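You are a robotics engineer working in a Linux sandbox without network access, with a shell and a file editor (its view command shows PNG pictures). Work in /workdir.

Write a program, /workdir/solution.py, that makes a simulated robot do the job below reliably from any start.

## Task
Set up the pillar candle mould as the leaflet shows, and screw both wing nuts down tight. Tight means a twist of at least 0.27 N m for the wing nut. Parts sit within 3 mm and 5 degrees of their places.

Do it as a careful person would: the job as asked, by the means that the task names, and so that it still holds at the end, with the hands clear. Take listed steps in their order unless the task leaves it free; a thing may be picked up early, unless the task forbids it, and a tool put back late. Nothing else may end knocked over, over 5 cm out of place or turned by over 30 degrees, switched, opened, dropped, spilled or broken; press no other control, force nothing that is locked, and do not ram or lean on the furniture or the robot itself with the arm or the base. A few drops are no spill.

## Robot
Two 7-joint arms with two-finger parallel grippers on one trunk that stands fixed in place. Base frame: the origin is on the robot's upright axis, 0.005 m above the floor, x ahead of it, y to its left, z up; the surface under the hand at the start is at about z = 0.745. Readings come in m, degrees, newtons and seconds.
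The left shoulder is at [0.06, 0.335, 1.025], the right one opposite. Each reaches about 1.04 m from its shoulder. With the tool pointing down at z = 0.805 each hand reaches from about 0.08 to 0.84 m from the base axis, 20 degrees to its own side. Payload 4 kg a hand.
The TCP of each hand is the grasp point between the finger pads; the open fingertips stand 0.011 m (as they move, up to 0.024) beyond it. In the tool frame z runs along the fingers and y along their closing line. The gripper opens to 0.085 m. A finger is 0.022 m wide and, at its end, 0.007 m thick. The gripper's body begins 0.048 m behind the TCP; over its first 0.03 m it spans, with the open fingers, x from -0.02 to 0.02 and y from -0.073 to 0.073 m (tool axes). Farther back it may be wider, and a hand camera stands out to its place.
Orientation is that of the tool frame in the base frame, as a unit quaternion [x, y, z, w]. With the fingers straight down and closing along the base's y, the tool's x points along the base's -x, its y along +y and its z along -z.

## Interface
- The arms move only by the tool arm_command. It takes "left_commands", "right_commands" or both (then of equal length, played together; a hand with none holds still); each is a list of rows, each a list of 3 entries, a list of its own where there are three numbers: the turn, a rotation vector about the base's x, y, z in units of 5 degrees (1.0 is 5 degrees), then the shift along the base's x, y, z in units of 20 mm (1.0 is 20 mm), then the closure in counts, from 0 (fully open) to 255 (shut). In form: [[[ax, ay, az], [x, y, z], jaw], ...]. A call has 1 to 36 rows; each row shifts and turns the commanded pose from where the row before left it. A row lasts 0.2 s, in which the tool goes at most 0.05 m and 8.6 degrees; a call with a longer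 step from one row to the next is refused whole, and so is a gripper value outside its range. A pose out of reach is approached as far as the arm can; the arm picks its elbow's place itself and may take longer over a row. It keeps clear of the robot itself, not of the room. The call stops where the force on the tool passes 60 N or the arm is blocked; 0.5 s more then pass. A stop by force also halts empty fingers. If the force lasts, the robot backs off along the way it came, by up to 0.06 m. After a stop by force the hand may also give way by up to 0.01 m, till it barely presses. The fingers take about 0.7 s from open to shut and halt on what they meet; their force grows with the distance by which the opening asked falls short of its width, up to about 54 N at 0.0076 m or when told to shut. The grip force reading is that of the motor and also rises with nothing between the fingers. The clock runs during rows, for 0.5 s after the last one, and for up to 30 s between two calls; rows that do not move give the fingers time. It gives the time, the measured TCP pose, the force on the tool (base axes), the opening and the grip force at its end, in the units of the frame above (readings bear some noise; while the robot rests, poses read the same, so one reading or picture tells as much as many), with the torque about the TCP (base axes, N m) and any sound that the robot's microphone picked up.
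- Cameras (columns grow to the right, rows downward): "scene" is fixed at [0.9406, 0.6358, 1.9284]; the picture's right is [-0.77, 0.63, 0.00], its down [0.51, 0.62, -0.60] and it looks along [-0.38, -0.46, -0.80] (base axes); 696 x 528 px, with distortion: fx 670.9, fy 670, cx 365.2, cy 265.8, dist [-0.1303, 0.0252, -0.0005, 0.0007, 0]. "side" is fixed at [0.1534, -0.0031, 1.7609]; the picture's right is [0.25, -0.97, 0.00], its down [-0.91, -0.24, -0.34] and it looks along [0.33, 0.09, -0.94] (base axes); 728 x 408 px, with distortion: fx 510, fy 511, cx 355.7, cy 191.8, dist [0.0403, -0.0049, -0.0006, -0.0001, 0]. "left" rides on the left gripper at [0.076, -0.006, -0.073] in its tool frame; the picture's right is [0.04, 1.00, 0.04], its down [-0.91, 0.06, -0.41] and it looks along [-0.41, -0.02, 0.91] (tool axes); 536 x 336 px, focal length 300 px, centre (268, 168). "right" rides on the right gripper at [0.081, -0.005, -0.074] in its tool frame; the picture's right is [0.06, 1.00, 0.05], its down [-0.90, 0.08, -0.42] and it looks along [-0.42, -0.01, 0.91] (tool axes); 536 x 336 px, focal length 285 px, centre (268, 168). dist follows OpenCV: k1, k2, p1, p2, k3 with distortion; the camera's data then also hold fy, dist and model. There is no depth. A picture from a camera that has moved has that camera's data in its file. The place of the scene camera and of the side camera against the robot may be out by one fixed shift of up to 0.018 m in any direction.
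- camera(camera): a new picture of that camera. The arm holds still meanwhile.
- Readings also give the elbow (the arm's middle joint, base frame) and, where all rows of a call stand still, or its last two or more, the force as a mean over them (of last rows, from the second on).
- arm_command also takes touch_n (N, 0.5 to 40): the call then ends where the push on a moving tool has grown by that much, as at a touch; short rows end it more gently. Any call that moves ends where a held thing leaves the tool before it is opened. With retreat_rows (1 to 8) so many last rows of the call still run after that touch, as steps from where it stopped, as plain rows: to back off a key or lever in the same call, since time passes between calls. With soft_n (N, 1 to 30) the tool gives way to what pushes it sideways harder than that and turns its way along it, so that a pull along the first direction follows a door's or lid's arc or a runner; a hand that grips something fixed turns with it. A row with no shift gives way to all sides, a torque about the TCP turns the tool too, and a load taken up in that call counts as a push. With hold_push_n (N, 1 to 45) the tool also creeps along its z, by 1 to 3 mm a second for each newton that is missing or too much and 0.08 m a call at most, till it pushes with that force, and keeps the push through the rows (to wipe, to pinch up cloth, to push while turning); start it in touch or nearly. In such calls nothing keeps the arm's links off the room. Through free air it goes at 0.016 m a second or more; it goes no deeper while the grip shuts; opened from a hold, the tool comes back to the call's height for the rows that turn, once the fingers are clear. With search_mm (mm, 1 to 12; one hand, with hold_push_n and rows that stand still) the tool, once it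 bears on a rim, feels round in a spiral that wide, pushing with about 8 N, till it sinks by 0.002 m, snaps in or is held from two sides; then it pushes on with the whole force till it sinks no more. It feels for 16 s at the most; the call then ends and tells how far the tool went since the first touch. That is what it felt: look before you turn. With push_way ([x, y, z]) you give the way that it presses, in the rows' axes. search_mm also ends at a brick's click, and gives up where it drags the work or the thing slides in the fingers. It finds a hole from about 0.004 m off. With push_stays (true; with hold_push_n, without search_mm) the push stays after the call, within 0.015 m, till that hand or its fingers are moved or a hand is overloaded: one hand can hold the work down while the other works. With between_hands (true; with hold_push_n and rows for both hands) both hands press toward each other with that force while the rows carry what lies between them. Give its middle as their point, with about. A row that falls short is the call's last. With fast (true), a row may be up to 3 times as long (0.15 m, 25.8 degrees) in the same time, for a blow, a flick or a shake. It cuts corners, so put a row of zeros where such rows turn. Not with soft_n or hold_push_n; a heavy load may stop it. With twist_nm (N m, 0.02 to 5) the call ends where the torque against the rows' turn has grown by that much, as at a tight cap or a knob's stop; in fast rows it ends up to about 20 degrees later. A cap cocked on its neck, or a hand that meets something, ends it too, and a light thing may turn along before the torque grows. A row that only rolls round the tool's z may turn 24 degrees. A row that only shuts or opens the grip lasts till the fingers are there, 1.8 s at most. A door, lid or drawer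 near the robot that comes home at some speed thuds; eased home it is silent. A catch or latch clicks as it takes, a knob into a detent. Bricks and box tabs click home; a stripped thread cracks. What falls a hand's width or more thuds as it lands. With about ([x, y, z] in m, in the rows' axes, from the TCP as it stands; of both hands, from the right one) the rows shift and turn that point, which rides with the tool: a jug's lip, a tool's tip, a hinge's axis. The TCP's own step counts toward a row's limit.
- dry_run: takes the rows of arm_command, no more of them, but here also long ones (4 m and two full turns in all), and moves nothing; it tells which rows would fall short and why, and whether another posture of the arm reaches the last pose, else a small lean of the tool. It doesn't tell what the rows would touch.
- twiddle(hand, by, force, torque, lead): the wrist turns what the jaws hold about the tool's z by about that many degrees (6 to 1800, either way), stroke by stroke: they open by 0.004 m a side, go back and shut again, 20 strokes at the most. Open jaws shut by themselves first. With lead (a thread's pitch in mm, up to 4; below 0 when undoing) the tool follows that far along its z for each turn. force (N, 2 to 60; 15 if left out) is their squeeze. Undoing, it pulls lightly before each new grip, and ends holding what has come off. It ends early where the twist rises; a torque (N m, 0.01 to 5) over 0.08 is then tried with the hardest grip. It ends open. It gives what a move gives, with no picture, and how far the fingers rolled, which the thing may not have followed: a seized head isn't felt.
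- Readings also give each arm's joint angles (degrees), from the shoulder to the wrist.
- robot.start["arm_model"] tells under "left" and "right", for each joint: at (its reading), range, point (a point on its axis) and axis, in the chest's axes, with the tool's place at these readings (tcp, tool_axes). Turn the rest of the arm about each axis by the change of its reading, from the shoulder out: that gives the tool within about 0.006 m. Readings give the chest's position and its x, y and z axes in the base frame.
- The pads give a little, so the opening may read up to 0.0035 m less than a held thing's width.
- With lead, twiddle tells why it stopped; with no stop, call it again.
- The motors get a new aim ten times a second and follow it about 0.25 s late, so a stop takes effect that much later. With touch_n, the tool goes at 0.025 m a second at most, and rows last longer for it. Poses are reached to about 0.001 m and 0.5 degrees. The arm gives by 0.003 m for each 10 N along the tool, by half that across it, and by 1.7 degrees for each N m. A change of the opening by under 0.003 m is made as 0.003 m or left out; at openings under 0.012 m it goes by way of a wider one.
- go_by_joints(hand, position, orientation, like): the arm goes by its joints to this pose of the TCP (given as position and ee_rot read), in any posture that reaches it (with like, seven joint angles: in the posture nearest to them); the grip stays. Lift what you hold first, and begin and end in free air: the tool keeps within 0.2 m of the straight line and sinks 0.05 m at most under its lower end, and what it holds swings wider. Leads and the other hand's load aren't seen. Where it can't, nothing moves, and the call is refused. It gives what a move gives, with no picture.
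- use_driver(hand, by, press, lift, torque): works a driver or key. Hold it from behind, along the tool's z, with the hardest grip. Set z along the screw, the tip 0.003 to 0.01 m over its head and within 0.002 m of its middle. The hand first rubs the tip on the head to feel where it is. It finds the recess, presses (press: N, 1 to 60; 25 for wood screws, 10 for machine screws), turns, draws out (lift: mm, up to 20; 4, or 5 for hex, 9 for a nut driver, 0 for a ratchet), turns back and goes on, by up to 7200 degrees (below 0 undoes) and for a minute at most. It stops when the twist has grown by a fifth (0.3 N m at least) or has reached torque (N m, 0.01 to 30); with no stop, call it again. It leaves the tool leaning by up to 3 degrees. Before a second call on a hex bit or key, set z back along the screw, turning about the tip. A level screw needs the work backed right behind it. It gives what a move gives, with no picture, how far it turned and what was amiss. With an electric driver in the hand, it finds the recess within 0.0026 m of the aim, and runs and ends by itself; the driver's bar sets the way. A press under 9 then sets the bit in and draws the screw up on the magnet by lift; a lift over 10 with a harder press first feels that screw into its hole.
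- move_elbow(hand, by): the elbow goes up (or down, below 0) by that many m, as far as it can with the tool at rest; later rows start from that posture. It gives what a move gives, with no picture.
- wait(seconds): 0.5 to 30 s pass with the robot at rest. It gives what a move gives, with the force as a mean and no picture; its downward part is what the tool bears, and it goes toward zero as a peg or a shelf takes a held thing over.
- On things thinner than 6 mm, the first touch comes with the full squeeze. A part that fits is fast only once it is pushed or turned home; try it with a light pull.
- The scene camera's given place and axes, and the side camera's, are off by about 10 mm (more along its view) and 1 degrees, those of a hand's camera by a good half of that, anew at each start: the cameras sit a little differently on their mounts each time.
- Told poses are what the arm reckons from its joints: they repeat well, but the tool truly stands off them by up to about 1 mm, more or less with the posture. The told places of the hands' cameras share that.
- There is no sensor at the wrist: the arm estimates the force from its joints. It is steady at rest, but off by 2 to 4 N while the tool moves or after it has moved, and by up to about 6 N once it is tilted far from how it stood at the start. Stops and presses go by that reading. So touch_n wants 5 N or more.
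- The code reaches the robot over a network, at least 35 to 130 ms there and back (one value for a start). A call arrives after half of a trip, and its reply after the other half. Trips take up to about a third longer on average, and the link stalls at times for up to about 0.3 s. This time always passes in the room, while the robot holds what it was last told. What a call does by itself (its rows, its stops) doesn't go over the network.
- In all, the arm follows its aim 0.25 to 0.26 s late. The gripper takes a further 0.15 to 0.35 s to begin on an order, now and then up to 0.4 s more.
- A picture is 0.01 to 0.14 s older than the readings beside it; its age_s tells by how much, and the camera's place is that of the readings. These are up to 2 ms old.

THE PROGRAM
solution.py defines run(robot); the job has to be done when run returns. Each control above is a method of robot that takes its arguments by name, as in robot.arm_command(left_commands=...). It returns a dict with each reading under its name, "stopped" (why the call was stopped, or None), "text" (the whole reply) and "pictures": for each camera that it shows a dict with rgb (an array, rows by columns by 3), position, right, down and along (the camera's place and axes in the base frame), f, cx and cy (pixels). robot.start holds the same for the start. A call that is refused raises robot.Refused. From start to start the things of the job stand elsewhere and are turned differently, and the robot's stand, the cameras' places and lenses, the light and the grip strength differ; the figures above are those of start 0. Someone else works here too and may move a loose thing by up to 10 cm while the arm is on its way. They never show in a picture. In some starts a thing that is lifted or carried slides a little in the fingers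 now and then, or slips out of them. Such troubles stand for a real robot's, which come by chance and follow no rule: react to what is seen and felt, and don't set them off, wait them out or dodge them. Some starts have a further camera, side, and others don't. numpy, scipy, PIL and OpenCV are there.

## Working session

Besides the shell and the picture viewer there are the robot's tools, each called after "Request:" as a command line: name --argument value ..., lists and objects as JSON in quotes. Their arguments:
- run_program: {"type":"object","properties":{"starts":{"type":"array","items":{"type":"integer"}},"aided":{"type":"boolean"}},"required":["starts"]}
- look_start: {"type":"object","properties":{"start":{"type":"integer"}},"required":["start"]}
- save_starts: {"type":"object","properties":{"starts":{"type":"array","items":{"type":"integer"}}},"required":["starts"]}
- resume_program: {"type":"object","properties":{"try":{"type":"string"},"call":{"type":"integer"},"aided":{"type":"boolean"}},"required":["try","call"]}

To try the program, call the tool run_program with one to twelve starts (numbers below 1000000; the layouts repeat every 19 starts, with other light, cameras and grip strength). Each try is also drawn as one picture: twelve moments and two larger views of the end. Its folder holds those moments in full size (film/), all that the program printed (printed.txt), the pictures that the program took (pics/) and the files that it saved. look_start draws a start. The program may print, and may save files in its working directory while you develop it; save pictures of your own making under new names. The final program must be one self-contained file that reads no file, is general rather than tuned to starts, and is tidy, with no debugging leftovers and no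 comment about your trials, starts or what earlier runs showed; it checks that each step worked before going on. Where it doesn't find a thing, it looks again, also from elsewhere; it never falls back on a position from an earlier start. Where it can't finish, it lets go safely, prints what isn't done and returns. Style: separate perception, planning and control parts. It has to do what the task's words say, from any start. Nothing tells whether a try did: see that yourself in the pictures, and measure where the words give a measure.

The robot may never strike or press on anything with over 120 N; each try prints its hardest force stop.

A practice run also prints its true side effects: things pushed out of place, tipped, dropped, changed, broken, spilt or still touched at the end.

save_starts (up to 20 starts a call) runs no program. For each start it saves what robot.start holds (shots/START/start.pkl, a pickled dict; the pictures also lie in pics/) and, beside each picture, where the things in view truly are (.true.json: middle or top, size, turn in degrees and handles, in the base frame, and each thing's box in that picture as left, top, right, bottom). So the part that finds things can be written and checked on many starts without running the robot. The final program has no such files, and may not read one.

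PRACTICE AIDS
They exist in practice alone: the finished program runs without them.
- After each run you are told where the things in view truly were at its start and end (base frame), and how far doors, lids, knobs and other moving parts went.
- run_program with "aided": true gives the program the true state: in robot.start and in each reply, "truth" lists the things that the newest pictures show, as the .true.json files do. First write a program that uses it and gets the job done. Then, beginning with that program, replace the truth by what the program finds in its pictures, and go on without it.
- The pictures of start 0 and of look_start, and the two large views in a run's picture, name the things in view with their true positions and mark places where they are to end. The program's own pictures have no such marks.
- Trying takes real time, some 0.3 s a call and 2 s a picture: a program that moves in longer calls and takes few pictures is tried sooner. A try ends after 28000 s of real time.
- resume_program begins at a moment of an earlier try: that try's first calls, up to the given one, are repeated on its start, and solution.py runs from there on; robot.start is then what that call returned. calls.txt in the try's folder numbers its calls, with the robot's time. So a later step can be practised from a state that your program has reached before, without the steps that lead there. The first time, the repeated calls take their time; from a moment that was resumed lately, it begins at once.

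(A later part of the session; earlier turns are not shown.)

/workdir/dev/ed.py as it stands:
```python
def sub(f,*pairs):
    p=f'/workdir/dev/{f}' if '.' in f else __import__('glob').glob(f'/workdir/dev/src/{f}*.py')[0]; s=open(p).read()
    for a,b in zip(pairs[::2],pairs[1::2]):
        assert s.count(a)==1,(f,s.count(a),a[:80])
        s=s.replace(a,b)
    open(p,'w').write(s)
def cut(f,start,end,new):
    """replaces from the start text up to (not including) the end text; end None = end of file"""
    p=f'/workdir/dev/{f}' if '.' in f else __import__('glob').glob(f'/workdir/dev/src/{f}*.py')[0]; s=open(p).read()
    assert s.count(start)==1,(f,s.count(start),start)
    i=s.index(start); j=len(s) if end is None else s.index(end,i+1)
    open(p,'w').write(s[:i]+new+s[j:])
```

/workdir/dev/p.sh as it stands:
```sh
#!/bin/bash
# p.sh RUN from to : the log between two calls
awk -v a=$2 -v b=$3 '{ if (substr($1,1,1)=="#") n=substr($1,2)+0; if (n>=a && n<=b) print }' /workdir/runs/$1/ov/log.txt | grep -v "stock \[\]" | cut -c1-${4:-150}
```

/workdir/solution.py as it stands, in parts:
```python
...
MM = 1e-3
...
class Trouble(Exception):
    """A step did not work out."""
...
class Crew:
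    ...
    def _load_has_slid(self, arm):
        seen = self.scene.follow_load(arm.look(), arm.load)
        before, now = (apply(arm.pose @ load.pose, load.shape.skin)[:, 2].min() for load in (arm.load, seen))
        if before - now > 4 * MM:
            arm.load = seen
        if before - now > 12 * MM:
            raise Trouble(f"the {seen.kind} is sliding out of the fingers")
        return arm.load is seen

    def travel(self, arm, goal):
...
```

```bash
cd /workdir; cat dev/src/g_arm.py
```

```text
# ======================================================================
# Control: one arm with its gripper and camera
# ======================================================================

WIDE_OPEN = 0.085
STIFFNESS = np.array([5000, 5000, 2800])


class NoWay(Trouble):
    """The arm can't get to a pose."""


class Lost(Trouble):
    """A part is gone from the place where it was last known to be."""

    def __init__(self, text, place):
        super().__init__(text)
        self.place = place


class Arm:
    """aim is the tool pose last commanded, pose the measured one, load the body in the fingers."""

    def __init__(self, robot, side):
        self.robot, self.side = robot, side
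        self.kinematics = Kinematics(robot.start["arm_model"][side], np.array(robot.start["chest position"]))
        self._read(robot.start)
        self.aim, self.opening, self.load = self.pose, self.width, None
        self.mount = Belief(inverse(self.pose) @ camera_pose(robot.camera(camera=side)["pictures"][side]), 7, 0.7)

    def _read(self, reply):
        def reading(name):
            return np.array(reply[f"{self.side}_{name}"], float)

        self.pose = pose_of(Rotation.from_quat(reading("ee_rot")).as_matrix(), reading("position"))
        self.force, self.torque, self.joints = reading("ft_force"), reading("ft_torque"), reading("joint angles")
        self.width = float(reading("width"))

    def _note(self, reply, guarded=False):
        """Takes in a move's reply and tells whether the move was stopped, as only a guarded one may be."""
        self._read(reply)
        why = reply["stopped"] or ""
        if why:
            self.aim = self.pose
        if "left the tool" in why or (self.load and self.width < self.opening + 1.2 * MM):
            self.load = None
            raise Lost("the part left the fingers", self.pose[:3, 3])
        if why and not guarded:
            raise Trouble(why)
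        return bool(why)

    def _play(self, steps, **guard):
        jaw = float(np.clip((85.2 - self.opening / MM) / 0.336, 0, 255))
        rows = [[list(np.degrees(step[3:]) / 5), list(step[:3] / 0.02), jaw] for step in steps]
        return any(self._note(self.robot.arm_command(**{f"{self.side}_commands": rows[i:i + 36]}, **guard), bool(guard))
                   for i in range(0, len(rows), 36))

    def line(self, goal, pace=0.02, swing_pace=5.0, **guard):
        """Goes straight to the goal, by so much a row. Tells whether the guard ended the move early."""
        start, way = self.aim, goal[:3, 3] - self.aim[:3, 3]
        distance, angle = apart(start, goal)
        count = max(1, int(np.ceil(max(distance / pace, angle / swing_pace) - 1e-6)))
        self.aim = goal
        if self._play([np.r_[way, twist_of(goal @ inverse(start))[3:]] / count] * count, **guard):
            if "touch_n" in guard:
                self.aim = between(start, goal, (self.pose[:3, 3] - start[:3, 3]) @ way / (distance ** 2 + 1e-12))
            return True
        return False

    def move(self, goal, pace=0.02):
        """Goes straight through free air and makes sure that it arrived."""
        self.line(goal, pace)
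        distance, angle = apart(self.pose, goal)
        if distance > 6 * MM or angle > 4:
            self.aim = self.pose
            raise Trouble("the arm fell short of its aim")

    def jump(self, goal, joints):
        """Goes by the joints to a posture. A move that bulges or is refused is made in two halves."""
        halfway = (joints + self.joints) / 2
        middle = self.kinematics.forward(halfway)
        bulge = (middle - (self.pose + goal) / 2)[:3, 3]
        if bulge[2] > -0.035 and np.linalg.norm(bulge) < 0.15:
            try:
                reply = self.robot.go_by_joints(hand=self.side, position=list(goal[:3, 3]), like=list(joints),
                                                orientation=list(Rotation.from_matrix(goal[:3, :3]).as_quat()))
                self.aim = goal
                self._note(reply)
                return
            except self.robot.Refused as refusal:
                if abs(joints - self.joints).max() < 50:
                    raise NoWay(f"the arm finds no way: {refusal}") from None
        self.jump(middle, halfway)
        self.jump(goal, joints)

    def feel(self, goal):
        """Goes gently toward the goal and stops at a touch, which it tells."""
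        return self.line(goal, 5 * MM, touch_n=7)

    def climb(self, route):
        if route.first is not self.aim:
            self.move(route.first, 0.012 if self.load else 0.03)

    def follow(self, route):
        """Goes from the route's first pose to its goal, or as near to it as it gets without a touch."""
        self.jump(route.last, route.way[-1])
        if route.last is not route.goal and self.feel(route.goal):
            self.move(shift(Z * 8 * MM) @ self.aim)

    def press(self, force):
        """Pushes straight down harder by about this force, by aiming lower, unless what it bears on gives way."""
        slack, height = self.force, self.pose[2, 3]
        for _ in range(5):
            excess = self.force - slack - Z * force
            if np.linalg.norm(excess) > 6.5 and self.pose[2, 3] > height - 5 * MM:
                self.line(shift(excess / STIFFNESS) @ self.aim, 4 * MM)

    def ease(self):
        """Ends a push."""
        if self.pose[2, 3] > self.aim[2, 3] + 0.5 * MM:
            self.line(shift(Z * (self.pose[2, 3] - self.aim[2, 3])) @ self.aim, 6 * MM)

    def grope(self):
        """Feels round for the opening on whose rim the load stands."""
        self._play([np.zeros(6)] * 2, hold_push_n=8, search_mm=4, push_way=[0, 0, -1])
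        self.aim = self.pose

    @property
    def roll(self):
        return self.kinematics.roll_of(self.pose)

    def spin(self, degrees, pace, sink=0.0, **guard):
        """Turns the tool clockwise about its z while it sinks by so much. Tells whether the guard ended that."""
        count, axis = int(np.ceil(abs(degrees) / pace)), self.aim[:3, 2]
        self.aim = self.aim @ shift(Z * sink) @ turn(Z, degrees)
        return self._play([np.r_[axis * sink, axis * np.radians(degrees)] / max(count, 1)] * count, **guard)

    def pause(self, rows=1):
        self._play([np.zeros(6)] * rows)

    def set_opening(self, opening):
        if abs(opening - self.opening) > MM:
            self.opening = float(np.clip(opening, 0, WIDE_OPEN))
            self.pause()

    def look(self):
        self.pause()
        return View(self.robot.camera(camera=self.side)["pictures"][self.side], self.mount, self.width)
```

```bash
cd /workdir; grep -n "def follow_load" -A32 dev/src/d4_scene.py; dev/p.sh 035_start102 596 640 | cut -c1-220; grep -n "follow_load" dev/src/*.py dev/hook.py
```

```text
147:    def follow_load(self, view, load):
148-        """The held part as the view shows it, for it may have slid or swung between the pads."""
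149-        def rated(pose, place, angle):
150-            body = refit([view], load.at(pose, place, angle, held=True), self.things())
151-            return agreement([view], body, self.things()), body
152-
153-        kept = rated(load.pose, (0.4, 0.3, 1.5), (0.5, 1, 1))
154-        moved = max((rated(shift(Z * slide * MM) @ turn(Y, swung) @ load.pose, (10, 0.3, 10), (0.5, 10, 1))
155-                     for slide in (0, -8, 8, 18) for swung in (0, -12, 12)), key=lambda result: result[0])
156-        best, body = moved if moved[0] > kept[0] + 0.06 else kept
157-        return body if best > 0.25 else load
158-
159-    def follow_nut(self, view, seat, expected):
160-        """The pose of the nut on a stud, which is expected at about this height and yaw."""
161-        kind, stud = self.kit["nut"], self.base.pose @ self.kit["nut"].seats[seat]
162-        height = np.clip(expected[2, 3], self.bar_top(), stud[2, 3] + 3 * MM)
163-        pose = pose_of((swing(expected[:3, 2], Z) @ expected)[:3, :3], [*stud[:2, 3], height])
164-        others = self.things(self.mounted["nut", seat])
165-        best = 0.3, pose
166-        for yaw in sorted(range(-90, 90, 15), key=abs):
167-            nut = kind.body(pose @ turn(Z, yaw), (0.4, 0.4, 1), (0.1, 0.1, 10))
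168-            refit([view], nut, others, (7, 4, 3, 2, 2))
169-            best = max(best, (agreement([view], nut, others), nut.pose), key=lambda result: result[0])
170-            if best[0] > SURE:
171-                break
172-        return best[1]
173-
174-    def bar_top(self):
175-        return self.base.pose[2, 3] + BAR_TOP * self.scale * MM
176-
177-    def mount(self, kind, seat, pose):
178-        """Notes that a part stands upright in a seat, at this pose."""
179-        local = inverse(self.base.pose) @ pose
#596 710s load nut 0.10 [0. 0. 0.] [0. 0. 0.] err [-1.4 0.4 0.2] t97/97
#598 711s load nut 0.30 [-2.4 0.5 1.6] [-0. 9.5 1.] err [-5.2 -0.1 -1.1] t89/89
#600 714s feel True [-0.1 0.3 8.8] f [-1. -2.3 0.4]
#610 725s relocate nut 0.72 2 moved [5.7 6. -1.] err [-0.3 0. 0.1] t113/114
#610 725s plan right w37.2 lean 31>57 seat None to [530. -287.7 760.8] t26 4s
#614 736s confirm True 0.76 [-0. -0.4 0.4] err [-0.3 -0.4 0.5] t114/114
#619 742s pick w37.4 [0.4 0.2 0.2]
#627 756s load nut 0.78 [0.1 -0.1 0.6] [-0. 0.1 0.8] err [-0.5 0.2 0.5] t48/48
#630 764s feel True [0.3 -0.3 8.1] f [5.3 1.9 -3.2]
#640 777s relocate nut 0.72 2 moved [-7.7 3.9 0.3] err [-0.7 -0.1 -0.] t0/0
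#640 777s plan right w37.2 lean 0>0 seat 0 to [552.1 -82.3 868.9] t0 0s
dev/src/d4_scene.py:147:    def follow_load(self, view, load):
dev/src/h1_crew.py:67:        seen = self.scene.follow_load(arm.look(), arm.load)
dev/src/h2_handling.py:100:        arm.load = scene.follow_load(view, arm.load)
dev/hook.py:67:@spy(Scene,'follow_load')
```

```bash
cd /workdir; cat dev/src/h2_handling.py
```

```text
class Handler:
    """Picks one part up with one arm, and puts it down or into its seat."""

    def __init__(self, crew, part, transfer):
        self.crew, self.scene, self.part, self.kind = crew, crew.scene, part, crew.scene.kit[part.kind]
        self.arm, self.grasp, self.target = transfer.arm, transfer.grasp, transfer.target

    def pick(self, views):
        arm, grasp, part = self.arm, self.grasp, self.part
        back = shift(-Z * grasp.standoff)
        self.crew.use(arm)
        arm.set_opening(grasp.opening)
        self.crew.travel(arm, part.pose @ grasp.tool @ back)
        if not self.scene.confirm(part, arm.look(), views):
            raise Trouble(f"the {part.kind} is no longer where it was")
        tool, arm.aim = part.pose @ grasp.tool, arm.pose
        arm.feel(tool @ back)
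        if self._reach(tool):
            arm.set_opening(grasp.width - self.kind.squeeze)
        if not (arm.opening < grasp.width and grasp.fits(arm.width)):
            self.let_go()
            raise Trouble(f"the fingers did not get the {part.kind}")
        sag = twist_of(inverse(arm.pose) @ tool) * [1, 0, 1, 0, 1, 0]
        arm.load = part.at(nudge(sag) @ inverse(grasp.tool), held=True)
        self.scene.loose.remove(part)

    def _reach(self, tool):
        """Brings the open fingers round the part. Where they come close to the ground, they feel for it first."""
        arm, grasp = self.arm, self.grasp
        grounds = [body for body in self.scene.obstacles() if body.kind in GROUNDS]
        spares = [spare for spare in np.arange(0.25, 2.6, 0.25) * MM
                  if touches(fingers(grasp.width), shift(-Z * spare) @ tool, grounds, 0)]
        if not spares:
            arm.feel(tool)
            return apart(arm.pose, tool)[0] < 2.5 * MM
        lift = spares[0] - 0.9 * MM + (fingertip(grasp.opening) - fingertip(grasp.width)) * tool[2, 2]
        if not arm.feel(shift(Z * 2 * MM) @ tool):
            arm.feel(shift(-Z * (lift + 4 * MM)) @ tool)
        if arm.pose[2, 3] + lift > tool[2, 3] + 3 * MM:
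            return False
        arm.line(at_height(tool, arm.pose[2, 3] + lift))
        return True

    def set_down(self, pose, rest):
        """Lowers the part to about this pose till it stands on something, and lets go for it to come to rest."""
        self.crew.travel(self.arm, shift(Z * 0.015) @ pose @ inverse(self.arm.load.pose))
        self.arm.feel(shift(-Z * 8 * MM) @ pose @ inverse(self.arm.load.pose))
        self.let_go(rest)

    def put_back(self):
        """Lowers the part where it is or, if that is no safe place, returns it to where it lay."""
        arm, table = self.arm, self.scene.table
        skin = apply(arm.pose @ arm.load.pose, arm.load.shape.skin)
        ground = shift(Z * (table.height - skin[:, 2].min())) @ arm.pose
        if not (Plan.at(table.from_edge, skin).min() > 0.06
                and line_is_clear(arm.pose, ground, self.grasp.opening, self.scene.things(), 5 * MM, arm.load)):
            with contextlib.suppress(NoWay):
                self.set_down(self.part.pose, self.part.pose)
                return
        arm.feel(at_height(arm.aim, table.height))
        self.let_go()

    def insert(self):
        """Lowers the part into its seat, guided by pictures that show both."""
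        arm, kind, scene = self.arm, self.kind, self.scene
        seat = inverse(scene.base.pose) @ self.target.pose
        entry = kind.seats[self.target.seat][:3, :3] @ kind.entry

        def tool(offset):
            return scene.base.pose @ shift(offset) @ seat @ inverse(arm.load.pose)

        def within(depth):
            return arm.pose[2, 3] < tool(Z * depth * MM)[2, 3]

        if kind.screwed:
            seat = seat @ turn(Z, arm.kinematics.roll_of(tool(entry)) + STROKE_END)
        self.crew.travel(arm, tool(entry))
        missed = False
        for _ in range(5):
            self._look()
            off = (arm.pose - tool(entry))[:3, 3]
            if np.linalg.norm(off * [1, 1, 0.4]) > 5 * MM or apart(arm.pose, tool(entry))[1] > 5:
                self.crew.travel(arm, tool(entry))
                continue
            arm.aim = arm.pose
            arm.move(tool(Z * (entry[2] + max(off[2], 0))), 4 * MM)
            arm.feel(tool(-Z * 4 * MM))
            if missed and not within(2.8) and not kind.screwed:
                arm.grope()
                arm.feel(at_height(arm.aim, tool(-Z * 4 * MM)[2, 3]))
            if within(5 if kind.screwed else 7 if missed else 2.8):
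                return
            missed = True
            arm.line(at_height(arm.aim, tool(entry)[2, 3]), 0.01)
        raise Trouble(f"the {kind.name} does not go into its seat")

    def _look(self):
        arm, scene = self.arm, self.scene
        view = arm.look()
        arm.load = scene.follow_load(view, arm.load)
        if not (scene.follow_mould([view], [arm.load])
                or scene.follow_mould(self.crew.look_over(scene.base.middle, 2, arms=[arm]), [arm.load])):
            raise Trouble("the mould is not where it was")

    def start_thread(self):
        """Turns the nut, which the fingers have just set on its stud, into the thread and opens them."""
        arm, seat = self.arm, self.target.seat
        held, arm.load = arm.load.pose, None
        self.scene.mount(self.kind, seat, arm.pose @ held)
        arm.ease()
        arm.spin(STROKE_END - arm.roll, 15, hold_push_n=5)
        arm.aim = arm.pose
        self.scene.mount(self.kind, seat, arm.pose @ held)
        arm.set_opening(self.grasp.opening)

    def let_go(self, rest=None):
        """Opens and withdraws the fingers; what they held counts as loose until it has been looked at."""
        arm = self.arm
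        if arm.load:
            self.scene.loose.insert(0, self.part.at(arm.pose @ arm.load.pose if rest is None else rest))
            arm.load = None
        arm.ease()
        arm.set_opening(self.grasp.opening)
        arm.line(arm.aim @ shift(-Z * self.grasp.standoff), 0.012)
        self.crew.rise(arm, CLEAR)
        arm.set_opening(WIDE_OPEN)


STROKE_END, ROLL_LIMIT = 90, 160
TIGHT, TWIST_NOISE = 0.27, 0.11
FIRM_PUSH = 36


class Screwing:
    """Screws one wing nut down by half turns.

    The pads grip the wings' flat sides and the fingertips push on the hub, so that the loose base stays put.
    """

    def __init__(self, crew, arm, seat):
        self.crew, self.scene, self.kind, self.arm, self.seat = crew, crew.scene, crew.scene.kit["nut"], arm, seat
        mm = self.scene.scale * MM
        self.hold, self.opening = shift(Z * (13 * mm + fingertip(3 * mm))) @ DOWN, 39 * mm + 2 * GAP
        self.nut, self.lead = self.scene.base.pose @ self.scene.on_base["nut", seat], PITCH * mm / 360
        self.thread_left = min((THREAD_TOP - BAR_TOP) * mm, self.nut[2, 3] - self.scene.bar_top())
        self.idle_twists, self.seated = [TWIST_NOISE], False

    def finish(self):
        arm = self.arm
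        if arm.opening == WIDE_OPEN:
            self.crew.use(arm)
            arm.set_opening(self.opening)
            self.crew.travel(arm, shift(Z * 0.025) @ self._wound_back() @ self.hold)
        for _ in range(26):
            self._grip()
            start = arm.roll
            self.seated = self.seated or self._run_down()
            tight = self.seated and self._tighten()
            self.thread_left -= (arm.roll - start) * self.lead
            self._note_nut(shift(-Z * (arm.roll - start) * self.lead) @ self.nut @ turn(Z, start - arm.roll))
            arm.ease()
            arm.set_opening(self.opening)
            if tight:
                return
        raise Trouble("the wing nut does not get tight")

    def _note_nut(self, pose):
        self.nut = pose
        self.scene.mount(self.kind, self.seat, pose)

    def _wound_back(self):
        """Of the nut's two like poses the one that leaves the hand the longer stroke."""
        return min((self.nut @ same for same in self.kind.symmetries),
                   key=lambda nut: (self.arm.kinematics.roll_of(nut @ self.hold) + ROLL_LIMIT - 15) % 360)

    def _grip(self):
        """Turns the open fingers back, centres them on the nut by a picture and shuts them on its wings."""
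        arm, scene, nut = self.arm, self.scene, self._wound_back()
        arm.spin(arm.kinematics.roll_of(nut @ self.hold) - arm.roll, 22.5)
        view = arm.look()
        scene.follow_mould([view])
        self.nut = scene.follow_nut(view, self.seat, nut)
        for lift in (0, 2, 4):
            arm.aim = arm.pose
            arm.feel(shift(Z * lift * MM) @ self.nut @ self.hold)
            arm.set_opening(0)
            if MM < arm.width < 7 * MM:
                return
            arm.set_opening(self.opening)
        del scene.mounted["nut", self.seat]
        raise Lost("the wing nut is not on its stud", self.nut[:3, 3])

    def _run_down(self):
        """Turns the nut on by one stroke, slowly once it nears the bar; tells whether it met a twist."""
        arm = self.arm
        near = min(self.nut[2, 3] - self.scene.bar_top(), self.thread_left) < 2 * MM
        arm.press(FIRM_PUSH if near else 12)
        degrees = min(180, STROKE_END - arm.roll)
        if arm.spin(degrees, 8 if near else 20, degrees * self.lead, twist_nm=0.3):
            return True
        self.idle_twists.append(arm.torque[2])
        return False

    def _tighten(self):
        """Turns on in small steps; tells whether the twist came to be over the one asked for beyond doubt."""
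        arm, twists = self.arm, []
        arm.press(FIRM_PUSH)
        while self.seated and arm.roll < ROLL_LIMIT:
            arm.spin(4, 2)
            twists.append(arm.torque[2] - np.median(self.idle_twists))
            if any(np.mean(twists[-count:]) > TIGHT + 3 * TWIST_NOISE / np.sqrt(count)
                   for count in range(3, len(twists) + 1)):
                return True
            self.seated = len(twists) < 6 or np.mean(twists[-4:]) > 0.15
            if self.seated and len(twists) == 9:
                arm.press(12)
        return False
```

```bash
cd /workdir/dev; cat > /tmp/e.py <<'EOF'
from ed import *
sub('h1','''        if before - now > 4 * MM:
            arm.load = seen
        if before - now > 12 * MM:
            raise Trouble(f"the {seen.kind} is sliding out of the fingers")
        return arm.load is seen
''','''        if before - now < 4 * MM:
            return False
        arm.load = seen
        if before - now > 12 * MM:
            raise Trouble(f"the {seen.kind} is sliding out of the fingers")
        return True
''')
EOF
PYTHONPATH=. python3 /tmp/e.py; cd ..; cat dev/mk.sh; dev/mk.sh plain; awk 'length>120{print FILENAME": "FNR": "length}' solution.py; wc solution.py; python3 -m pyflakes solution.py 2>&1 | head; cat dev/src/i_job.py
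```

```text
#!/bin/bash
# mk.sh [plain | resume-try calls]
cd /workdir; cat dev/src/*.py > solution.py
if [ "$1" != plain ]; then
  cat dev/hook.py >> solution.py
  if [ -n "$1" ]; then echo "RESUME=('$1',$2)" >> solution.py; else echo "RESUME=None" >> solution.py; fi
  [ -f dev/extra.py ] && cat dev/extra.py >> solution.py
fi
python3 -c "exec(open('solution.py').read())" && wc -l solution.py
2350 solution.py
solution.py: 1226: 121
  2350  13201 111516 solution.py
python3.13: No module named pyflakes
# ======================================================================
# The job
# ======================================================================

class Hopeless(Exception):
    """Trying again will not help."""


class Job:
    """Looks at the next part, moves it one step toward its seat and looks again, till all is in place."""

    def __init__(self, crew):
        self.crew, self.scene = crew, crew.get_bearings()
        self.clue, self.shunned, self.tight, self.handler = self.scene.base.middle, [], set(), None
        self.vain_hunts = 0

    def undone(self):
        steps = [f"placing a {kind.name}" for kind in self.scene.kit.values() for _ in self.scene.free_seats(kind)]
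        return steps + ["tightening a nut"] * (2 - len(self.tight))

    def work(self):
        setbacks, step = 0, self.take_stock
        while self.undone():
            try:
                step()
                step = self.advance
            except Trouble as trouble:
                print(f"Setback: {trouble}.")
                setbacks, step = setbacks + 1, self.recover
                self.clue = trouble.place if isinstance(trouble, Lost) else self.scene.base.middle
            if setbacks > 20 or len(self.shunned) > 50 or self.vain_hunts > 3:
                raise Hopeless("too many tries have failed")

    def take_stock(self):
        scene = self.scene
        by_the_boards = ndimage.distance_transform_edt(~scene.table.raised) * Plan.STEP < 0.12
        scene.take_stock(scene.survey, by_the_boards, 0.57)
        for board in scene.table.boards:
            if any(map(scene.missing, scene.kit.values())):
                self.look_around(board.middle)

    def recover(self):
        """Empties the hand and, after a setback near the mould, checks what has been mounted."""
        self.free_hand()
        if np.linalg.norm((self.clue - self.scene.base.middle)[:2]) < 0.15:
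            with contextlib.suppress(NoWay):
                self.look_around(self.scene.base.middle)

    def advance(self):
        scene = self.scene
        for seat in {seat for name, seat in scene.mounted if name == "nut"} - self.tight:
            Screwing(self.crew, self.handler.arm, seat).finish()
            self.tight.add(seat)
            print("A wing nut is tight.")
            self.free_hand()
            return
        if scene.missing(scene.next_kind()):
            self.hunt()
        kind = scene.next_kind()
        if not scene.loose_of(kind):
            raise Hopeless(f"no {kind.name} is to be found")
        part, views = self.inspect(scene.loose_of(kind)[0])
        if not part:
            print(f"A {kind.name} is in its seat.")
        elif scene.premature():
            self.move_on(*self.inspect(scene.loosen(scene.premature()[-1])))
        else:
            self.move_on(part, views)

    def look_around(self, place):
        scene = self.scene
        views = self.crew.look_over(np.r_[place[:2], scene.table.height + 0.02], 2)
        if np.linalg.norm(place[:2] - scene.base.middle[:2]) < 0.02 and scene.follow_mould(views):
            scene.review(views)
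        scene.take_stock(views, Plan.around(place, 0.22), 0.52)
        return views

    def hunt(self):
        """Looks over more and more of the table till the parts that are due have turned up."""
        def way_to(place):
            return np.linalg.norm(place[:2] - self.clue[:2])

        scene, seen = self.scene, []
        likely = [scene.base.middle, *(board.middle for board in scene.table.boards)]
        grid = [place for place in lattice(0.6, 0.24) + [0.42, 0] if place[0] < 0.8 and Plan.at(scene.table.top, place)]
        for place in [self.clue, *sorted(likely, key=way_to), *sorted(grid, key=way_to)]:
            with contextlib.suppress(NoWay):
                seen.append((self.look_around(place), Plan.around(place, 0.22)))
            if not scene.missing(scene.next_kind()):
                return
        self.vain_hunts += 1
        for views, region in seen:
            scene.take_stock(views, region, 0.4)

    def inspect(self, part):
        """Looks closely at a part. Gives it as it lies, or None if it is due and in its seat, and the views."""
        scene, views = self.scene, []
        marks = apply(part.pose, part.shape.skin[::len(part.shape.skin) // 25])
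        for count in range(1, 5):
            views.append(self.crew.look_at(part.middle, 0.12 + part.shape.radius, 27, views, marks=marks))
            if count == 1:
                continue
            if np.linalg.norm(part.middle - scene.base.middle) < 0.1:
                if scene.follow_mould(views) and part.kind == scene.next_kind().name and scene.check_seat(part, views):
                    return None, views
            sureness, found = scene.relocate(part, views)
            if sureness > 0.7 - 0.07 * count or sureness < 0.2:
                break
        if sureness < 0.42:
            scene.doubt(part)
            raise Lost(f"the {part.kind} is not where it was thought to be", part.middle)
        scene.loose[scene.loose.index(part)] = found
        return found, views

    def move_on(self, part, views):
        """Brings the part into its seat, or to a place and attitude from which it can get there."""
        transfer = Planner(self.scene, part, self.crew.arms, self.shunned).plan()
        if not transfer:
            self.scene.doubt(part)
            raise Lost(f"there is no way to grip the {part.kind}", part.middle)
        self.handler = handler = Handler(self.crew, part, transfer)
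        target = transfer.target
        self.shunned.append(part.pose @ transfer.grasp.tool)
        handler.pick(views)
        try:
            if target.seat is None:
                handler.set_down(target.pose, target.then.pose)
                return
            handler.insert()
        except NoWay:
            self.shunned.append(target.pose @ transfer.grasp.tool)
            raise
        if handler.kind.screwed:
            handler.start_thread()
        else:
            handler.let_go()

    def free_hand(self):
        """Gets the hand empty, open and clear of the table."""
        arm = self.crew.active
        if arm.load:
            self.handler.put_back()
        elif arm.opening < WIDE_OPEN - MM:
            self.handler.let_go()
        else:
            self.crew.rise(arm, CLEAR)


def run(robot):
    crew, job = Crew(robot), None
    try:
        job = Job(crew)
        job.work()
    except (Trouble, Hopeless, robot.Refused) as trouble:
        print(f"Giving up: {trouble}.")
    with contextlib.suppress(Trouble, robot.Refused):
        if job:
            job.free_hand()
        crew.use(None)
    undone = job.undone() if job else ["the whole job"]
    print("Not done: " + ", ".join(undone) + "." if undone else "The mould is set up and both wing nuts are tight.")
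```

```bash
cd /workdir; cat dev/hook.py
```

```text
# ---------------- development hook ----------------
import pickle,time,sys,os,traceback
np.set_printoptions(precision=1,suppress=True,linewidth=250)
NAME={'base':'mould base','half':'mould half','pin':'wick pin','band':'clamp band','bar':'top bar','nut':'wing nut'}
REC=[]; NOW={'clock':0,'truth':[],'n':0}; OVER=[]
def say(*a): log(f"#{NOW['n']} {NOW['clock']:.0f}s",' '.join(' '.join(str(x) for x in a).split()).replace('[ ','[').replace(' ]',']'))
import builtins
def log(*t):
    with open(OUT+'/log.txt','a') as f: f.write(' '.join(t)+'\n')
def print(*a):
    t=' '.join(map(str,a)); log(t)
    if 'in its seat' not in t: builtins.print(f"#{NOW['n']}",t[:200])
class Tape:
    def __init__(s,robot,past=(),start=None):
        s.robot,s.past=robot,list(past); s.start=start or robot.start; s.Refused=robot.Refused
    def __getattr__(s,name):
        def call(**k):
            if len(REC)>1300: raise RuntimeError('too many calls')
            if s.past:
                n,_,r=s.past.pop(0); assert n==name,f'tape diverges at {len(REC)}: {n} {name}'
            else:
                try: r=getattr(s.robot,name)(**k)
                except s.Refused as e: r=str(e)
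            if not isinstance(r,str) and name!='camera': r={a:b for a,b in r.items() if a!='pictures'}
            REC.append((name,k,r)); NOW['n']=len(REC)
            if isinstance(r,str): say('REFUSED',name,r[:150]); raise s.Refused(r)
            NOW['clock']=r.get('clock',NOW['clock'])
            if name=='camera': NOW['truth']=r.get('truth',[])
            odd=[f'{a}:{b}'[:170] for a,b in r.items() if 'reach' in a or a=='heard' or (a=='stopped' and b and 'asked' not in b)]
            if odd: say('!!',*odd)
            if 'search_mm' in k: say('GROPE',[l for l in r['text'].split('\n') if not l.startswith(('left','right','chest','clock','truth'))])
            return {a:b for a,b in r.items() if a!='truth'}
        return call
def err(body,pose=None):
    pose=body.pose if pose is None else pose; m=apply(pose,body.shape.middle); T=[t for t in NOW['truth'] if t['name']==NAME[body.kind]]
    if not T: return f'at {m/MM} t{tilt_of(pose):.0f}'
    t=min(T,key=lambda t:np.linalg.norm(t['centre']-m)); return f"err {(m-t['centre'])/MM} t{tilt_of(pose):.0f}/{t['tilt']}"
def overlay(views,bodies,others,tag):
    for v in views:
        px=[v.outline(b,others)[1] for b in bodies]; P=px[0] if len(px[0]) else np.array([[0,0],[535,335.]])
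        c=(P.min(0)+P.max(0))/2; k=240/(np.ptp(P,axis=0).max()+40); M=np.c_[np.eye(2)*k,120-c*k]
        im=cv2.warpAffine(np.ascontiguousarray(v.rgb[...,::-1]),M,(240,240),flags=cv2.INTER_CUBIC)
        for q,col in zip(px,[(0,255,0)]+[(0,200,255)]*9):
            for p in (q-c)*k+120: cv2.circle(im,(int(p[0]*16),int(p[1]*16)),7,col,-1,cv2.LINE_AA,4)
        cv2.putText(im,f"{NOW['n']} {tag}",(2,12),0,.42,(255,0,255),1); OVER.append(1); cv2.imwrite(f"{OUT}/{NOW['n']:04d}_{len(OVER):03d}_{tag.split()[0]}.jpg",im)
def spy(cls,name):
    def deco(f):
        old=getattr(cls,name); setattr(cls,name,lambda *a,**k:f(old,*a,**k))
    return deco
@spy(Scene,'take_stock')
def _(old,s,*a):
    n=len(s.loose); old(s,*a); say('stock',[f'{p.kind} {p.middle[:2]/MM} t{tilt_of(p.pose):.0f}' for p in s.loose[n:]])
@spy(Scene,'relocate')
def _(old,s,part,views):
    m,b=old(s,part,views); say('relocate',b.kind,f'{m:.2f}',len(views),'moved',(b.middle-part.middle)/MM,err(b)); overlay(views,[b],s.things(part),f'reloc {m:.2f}'); return m,b
@spy(Scene,'confirm')
def _(old,s,part,view,earlier):
    m=part.middle; r=old(s,part,view,earlier); say('confirm',r,f'{agreement([view],part,s.things()):.2f}',(part.middle-m)/MM,err(part)); overlay([view],[part],s.things(),'confirm'); return r
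@spy(Scene,'follow_mould')
def _(old,s,views,held=()):
    p=s.base.pose; r=old(s,views,held); t=twist_of(inverse(p)@s.base.pose)
    NOW['mould']=f"mould {r} {agreement(views,s.base,[*s.things(),*held]):.2f} {t[:3]/MM} {np.degrees(t[5]):.1f} {err(s.base).split(' t')[0]}"
    if held or not r: say(NOW['mould']); overlay(views,[*s.mould(),*held],[*s.things(),*held],'mould')
    return r
@spy(Scene,'follow_load')
def _(old,s,view,load):
    b=old(s,view,load); say('load',b.kind,f'{agreement([view],b,s.things()):.2f}',(b.middle-load.middle)/MM,np.degrees(twist_of(b.pose@inverse(load.pose))[3:]),err(b,view.pose_of(b))); overlay([view],[b],s.things(),'load'); return b
@spy(Scene,'follow_nut')
def _(old,s,view,seat,exp):
    p=old(s,view,seat,exp); b=s.kit['nut'].body(p); o=s.things(s.mounted['nut',seat])
    NOW['nut']=f"nut {agreement([view],b,o):.2f} {(p-exp)[:3,3]/MM} gap {(p[2,3]-s.bar_top())/MM:.1f} {err(b).split(' t')[0]}"; overlay([view],[b,s.base],o,'nut'); return p
@spy(Screwing,'_grip')
def _(old,s): n=len(REC); old(s); NOW['g']=len(REC),s.arm.pose,len(REC)-n,s.arm.width
@spy(Screwing,'_note_nut')
def _(old,s,pose):
    if 'g' in NOW:
        n,at,c,w=NOW.pop('g'); h=s.arm.side; say(f'stroke {s.arm.kinematics.roll_of(at):.0f}>{s.arm.roll:.0f}','RETRY'*(c>5),f'w{w/MM:.1f}>{s.arm.width/MM:.1f} sunk {(at-s.arm.pose)[2,3]/MM:.1f}',NOW['nut'],NOW['mould'].split(' err')[0].split(' at')[0],'|',' '.join(f"{r[h+'_ft_force'][2]:.0f}/{r[h+'_ft_torque'][2]:.2f}"+'S'*bool(r['stopped']) for _,_,r in REC[n:] if not isinstance(r,str)).replace('0.','.'))
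    old(s,pose)
@spy(Scene,'check_seat')
def _(old,s,part,views):
    k=s.kit[part.kind]; b=max((refit(views,k.body(part.pose,4,3),s.things(part),FROM_AFAR[i:]) for i in range(3)),key=lambda b:agreement(views,b,s.things(part))); off=min((apply(inverse(s.base.pose@q),b.middle)-k.shape.middle for q in k.seats),key=np.linalg.norm)
    a=agreement(views,b,s.things(part)); overlay(views,[b,s.base],s.things(part),f'seat {a:.2f}'); rest=[f'{m.kind} {agreement(views,m,s.things()):.2f}' for m in s.mounted.values()]
    r=old(s,part,views); say('seat',r,part.kind,f'{a:.2f}',off/MM,err(b),NOW['mould'],*rest); return r
@spy(Planner,'plan')
def _(old,s):
    t0=time.process_time(); T=old(s)
    if T: say('plan',T.arm.side,'rough'*T.grasp.rough,f"w{T.grasp.width/MM:.1f} lean {180-tilt_of(s.part.pose@T.grasp.tool):.0f}>{180-tilt_of(T.target.pose@T.grasp.tool):.0f} seat {T.target.seat} to",T.target.pose[:3,3]/MM,f"t{tilt_of(T.target.pose):.0f} {time.process_time()-t0:.0f}s")
    return T
@spy(Handler,'pick')
def _(old,s,views):
    try: old(s,views)
    finally: say('pick',f'w{s.arm.width/MM:.1f}',twist_of(inverse(s.part.pose@s.grasp.tool)@s.arm.pose)[:3]/MM)
@spy(Arm,'feel')
def _(old,s,goal):
    r=old(s,goal)
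    if s.load and (r or sys._getframe(2).f_code.co_name!='follow'): say('feel',r,((s.pose-goal)@s.load.pose)[:3,3]/MM,'f',s.force)
    elif r and sys._getframe(2).f_code.co_name!='_reach': say('touch',sys._getframe(2).f_code.co_name,(s.pose-goal)[:3,3]/MM)
    return r
OUT='ov'; plain_run=run
def run(robot):
    os.makedirs(OUT,exist_ok=True); past,start=(),None
    if RESUME: d=pickle.load(open(f'/workdir/runs/{RESUME[0]}/tape.pkl','rb')); past,start=d['rec'][:RESUME[1]],d['start']
    tape=Tape(robot,past,start)
    try: plain_run(tape)
    except Exception as e: log(traceback.format_exc()); print('CRASH',repr(e))
    finally:
        say('cpu',time.process_time())
        if OUT=='ov': pickle.dump(dict(start=tape.start,rec=REC),open('tape.pkl','wb'))
```

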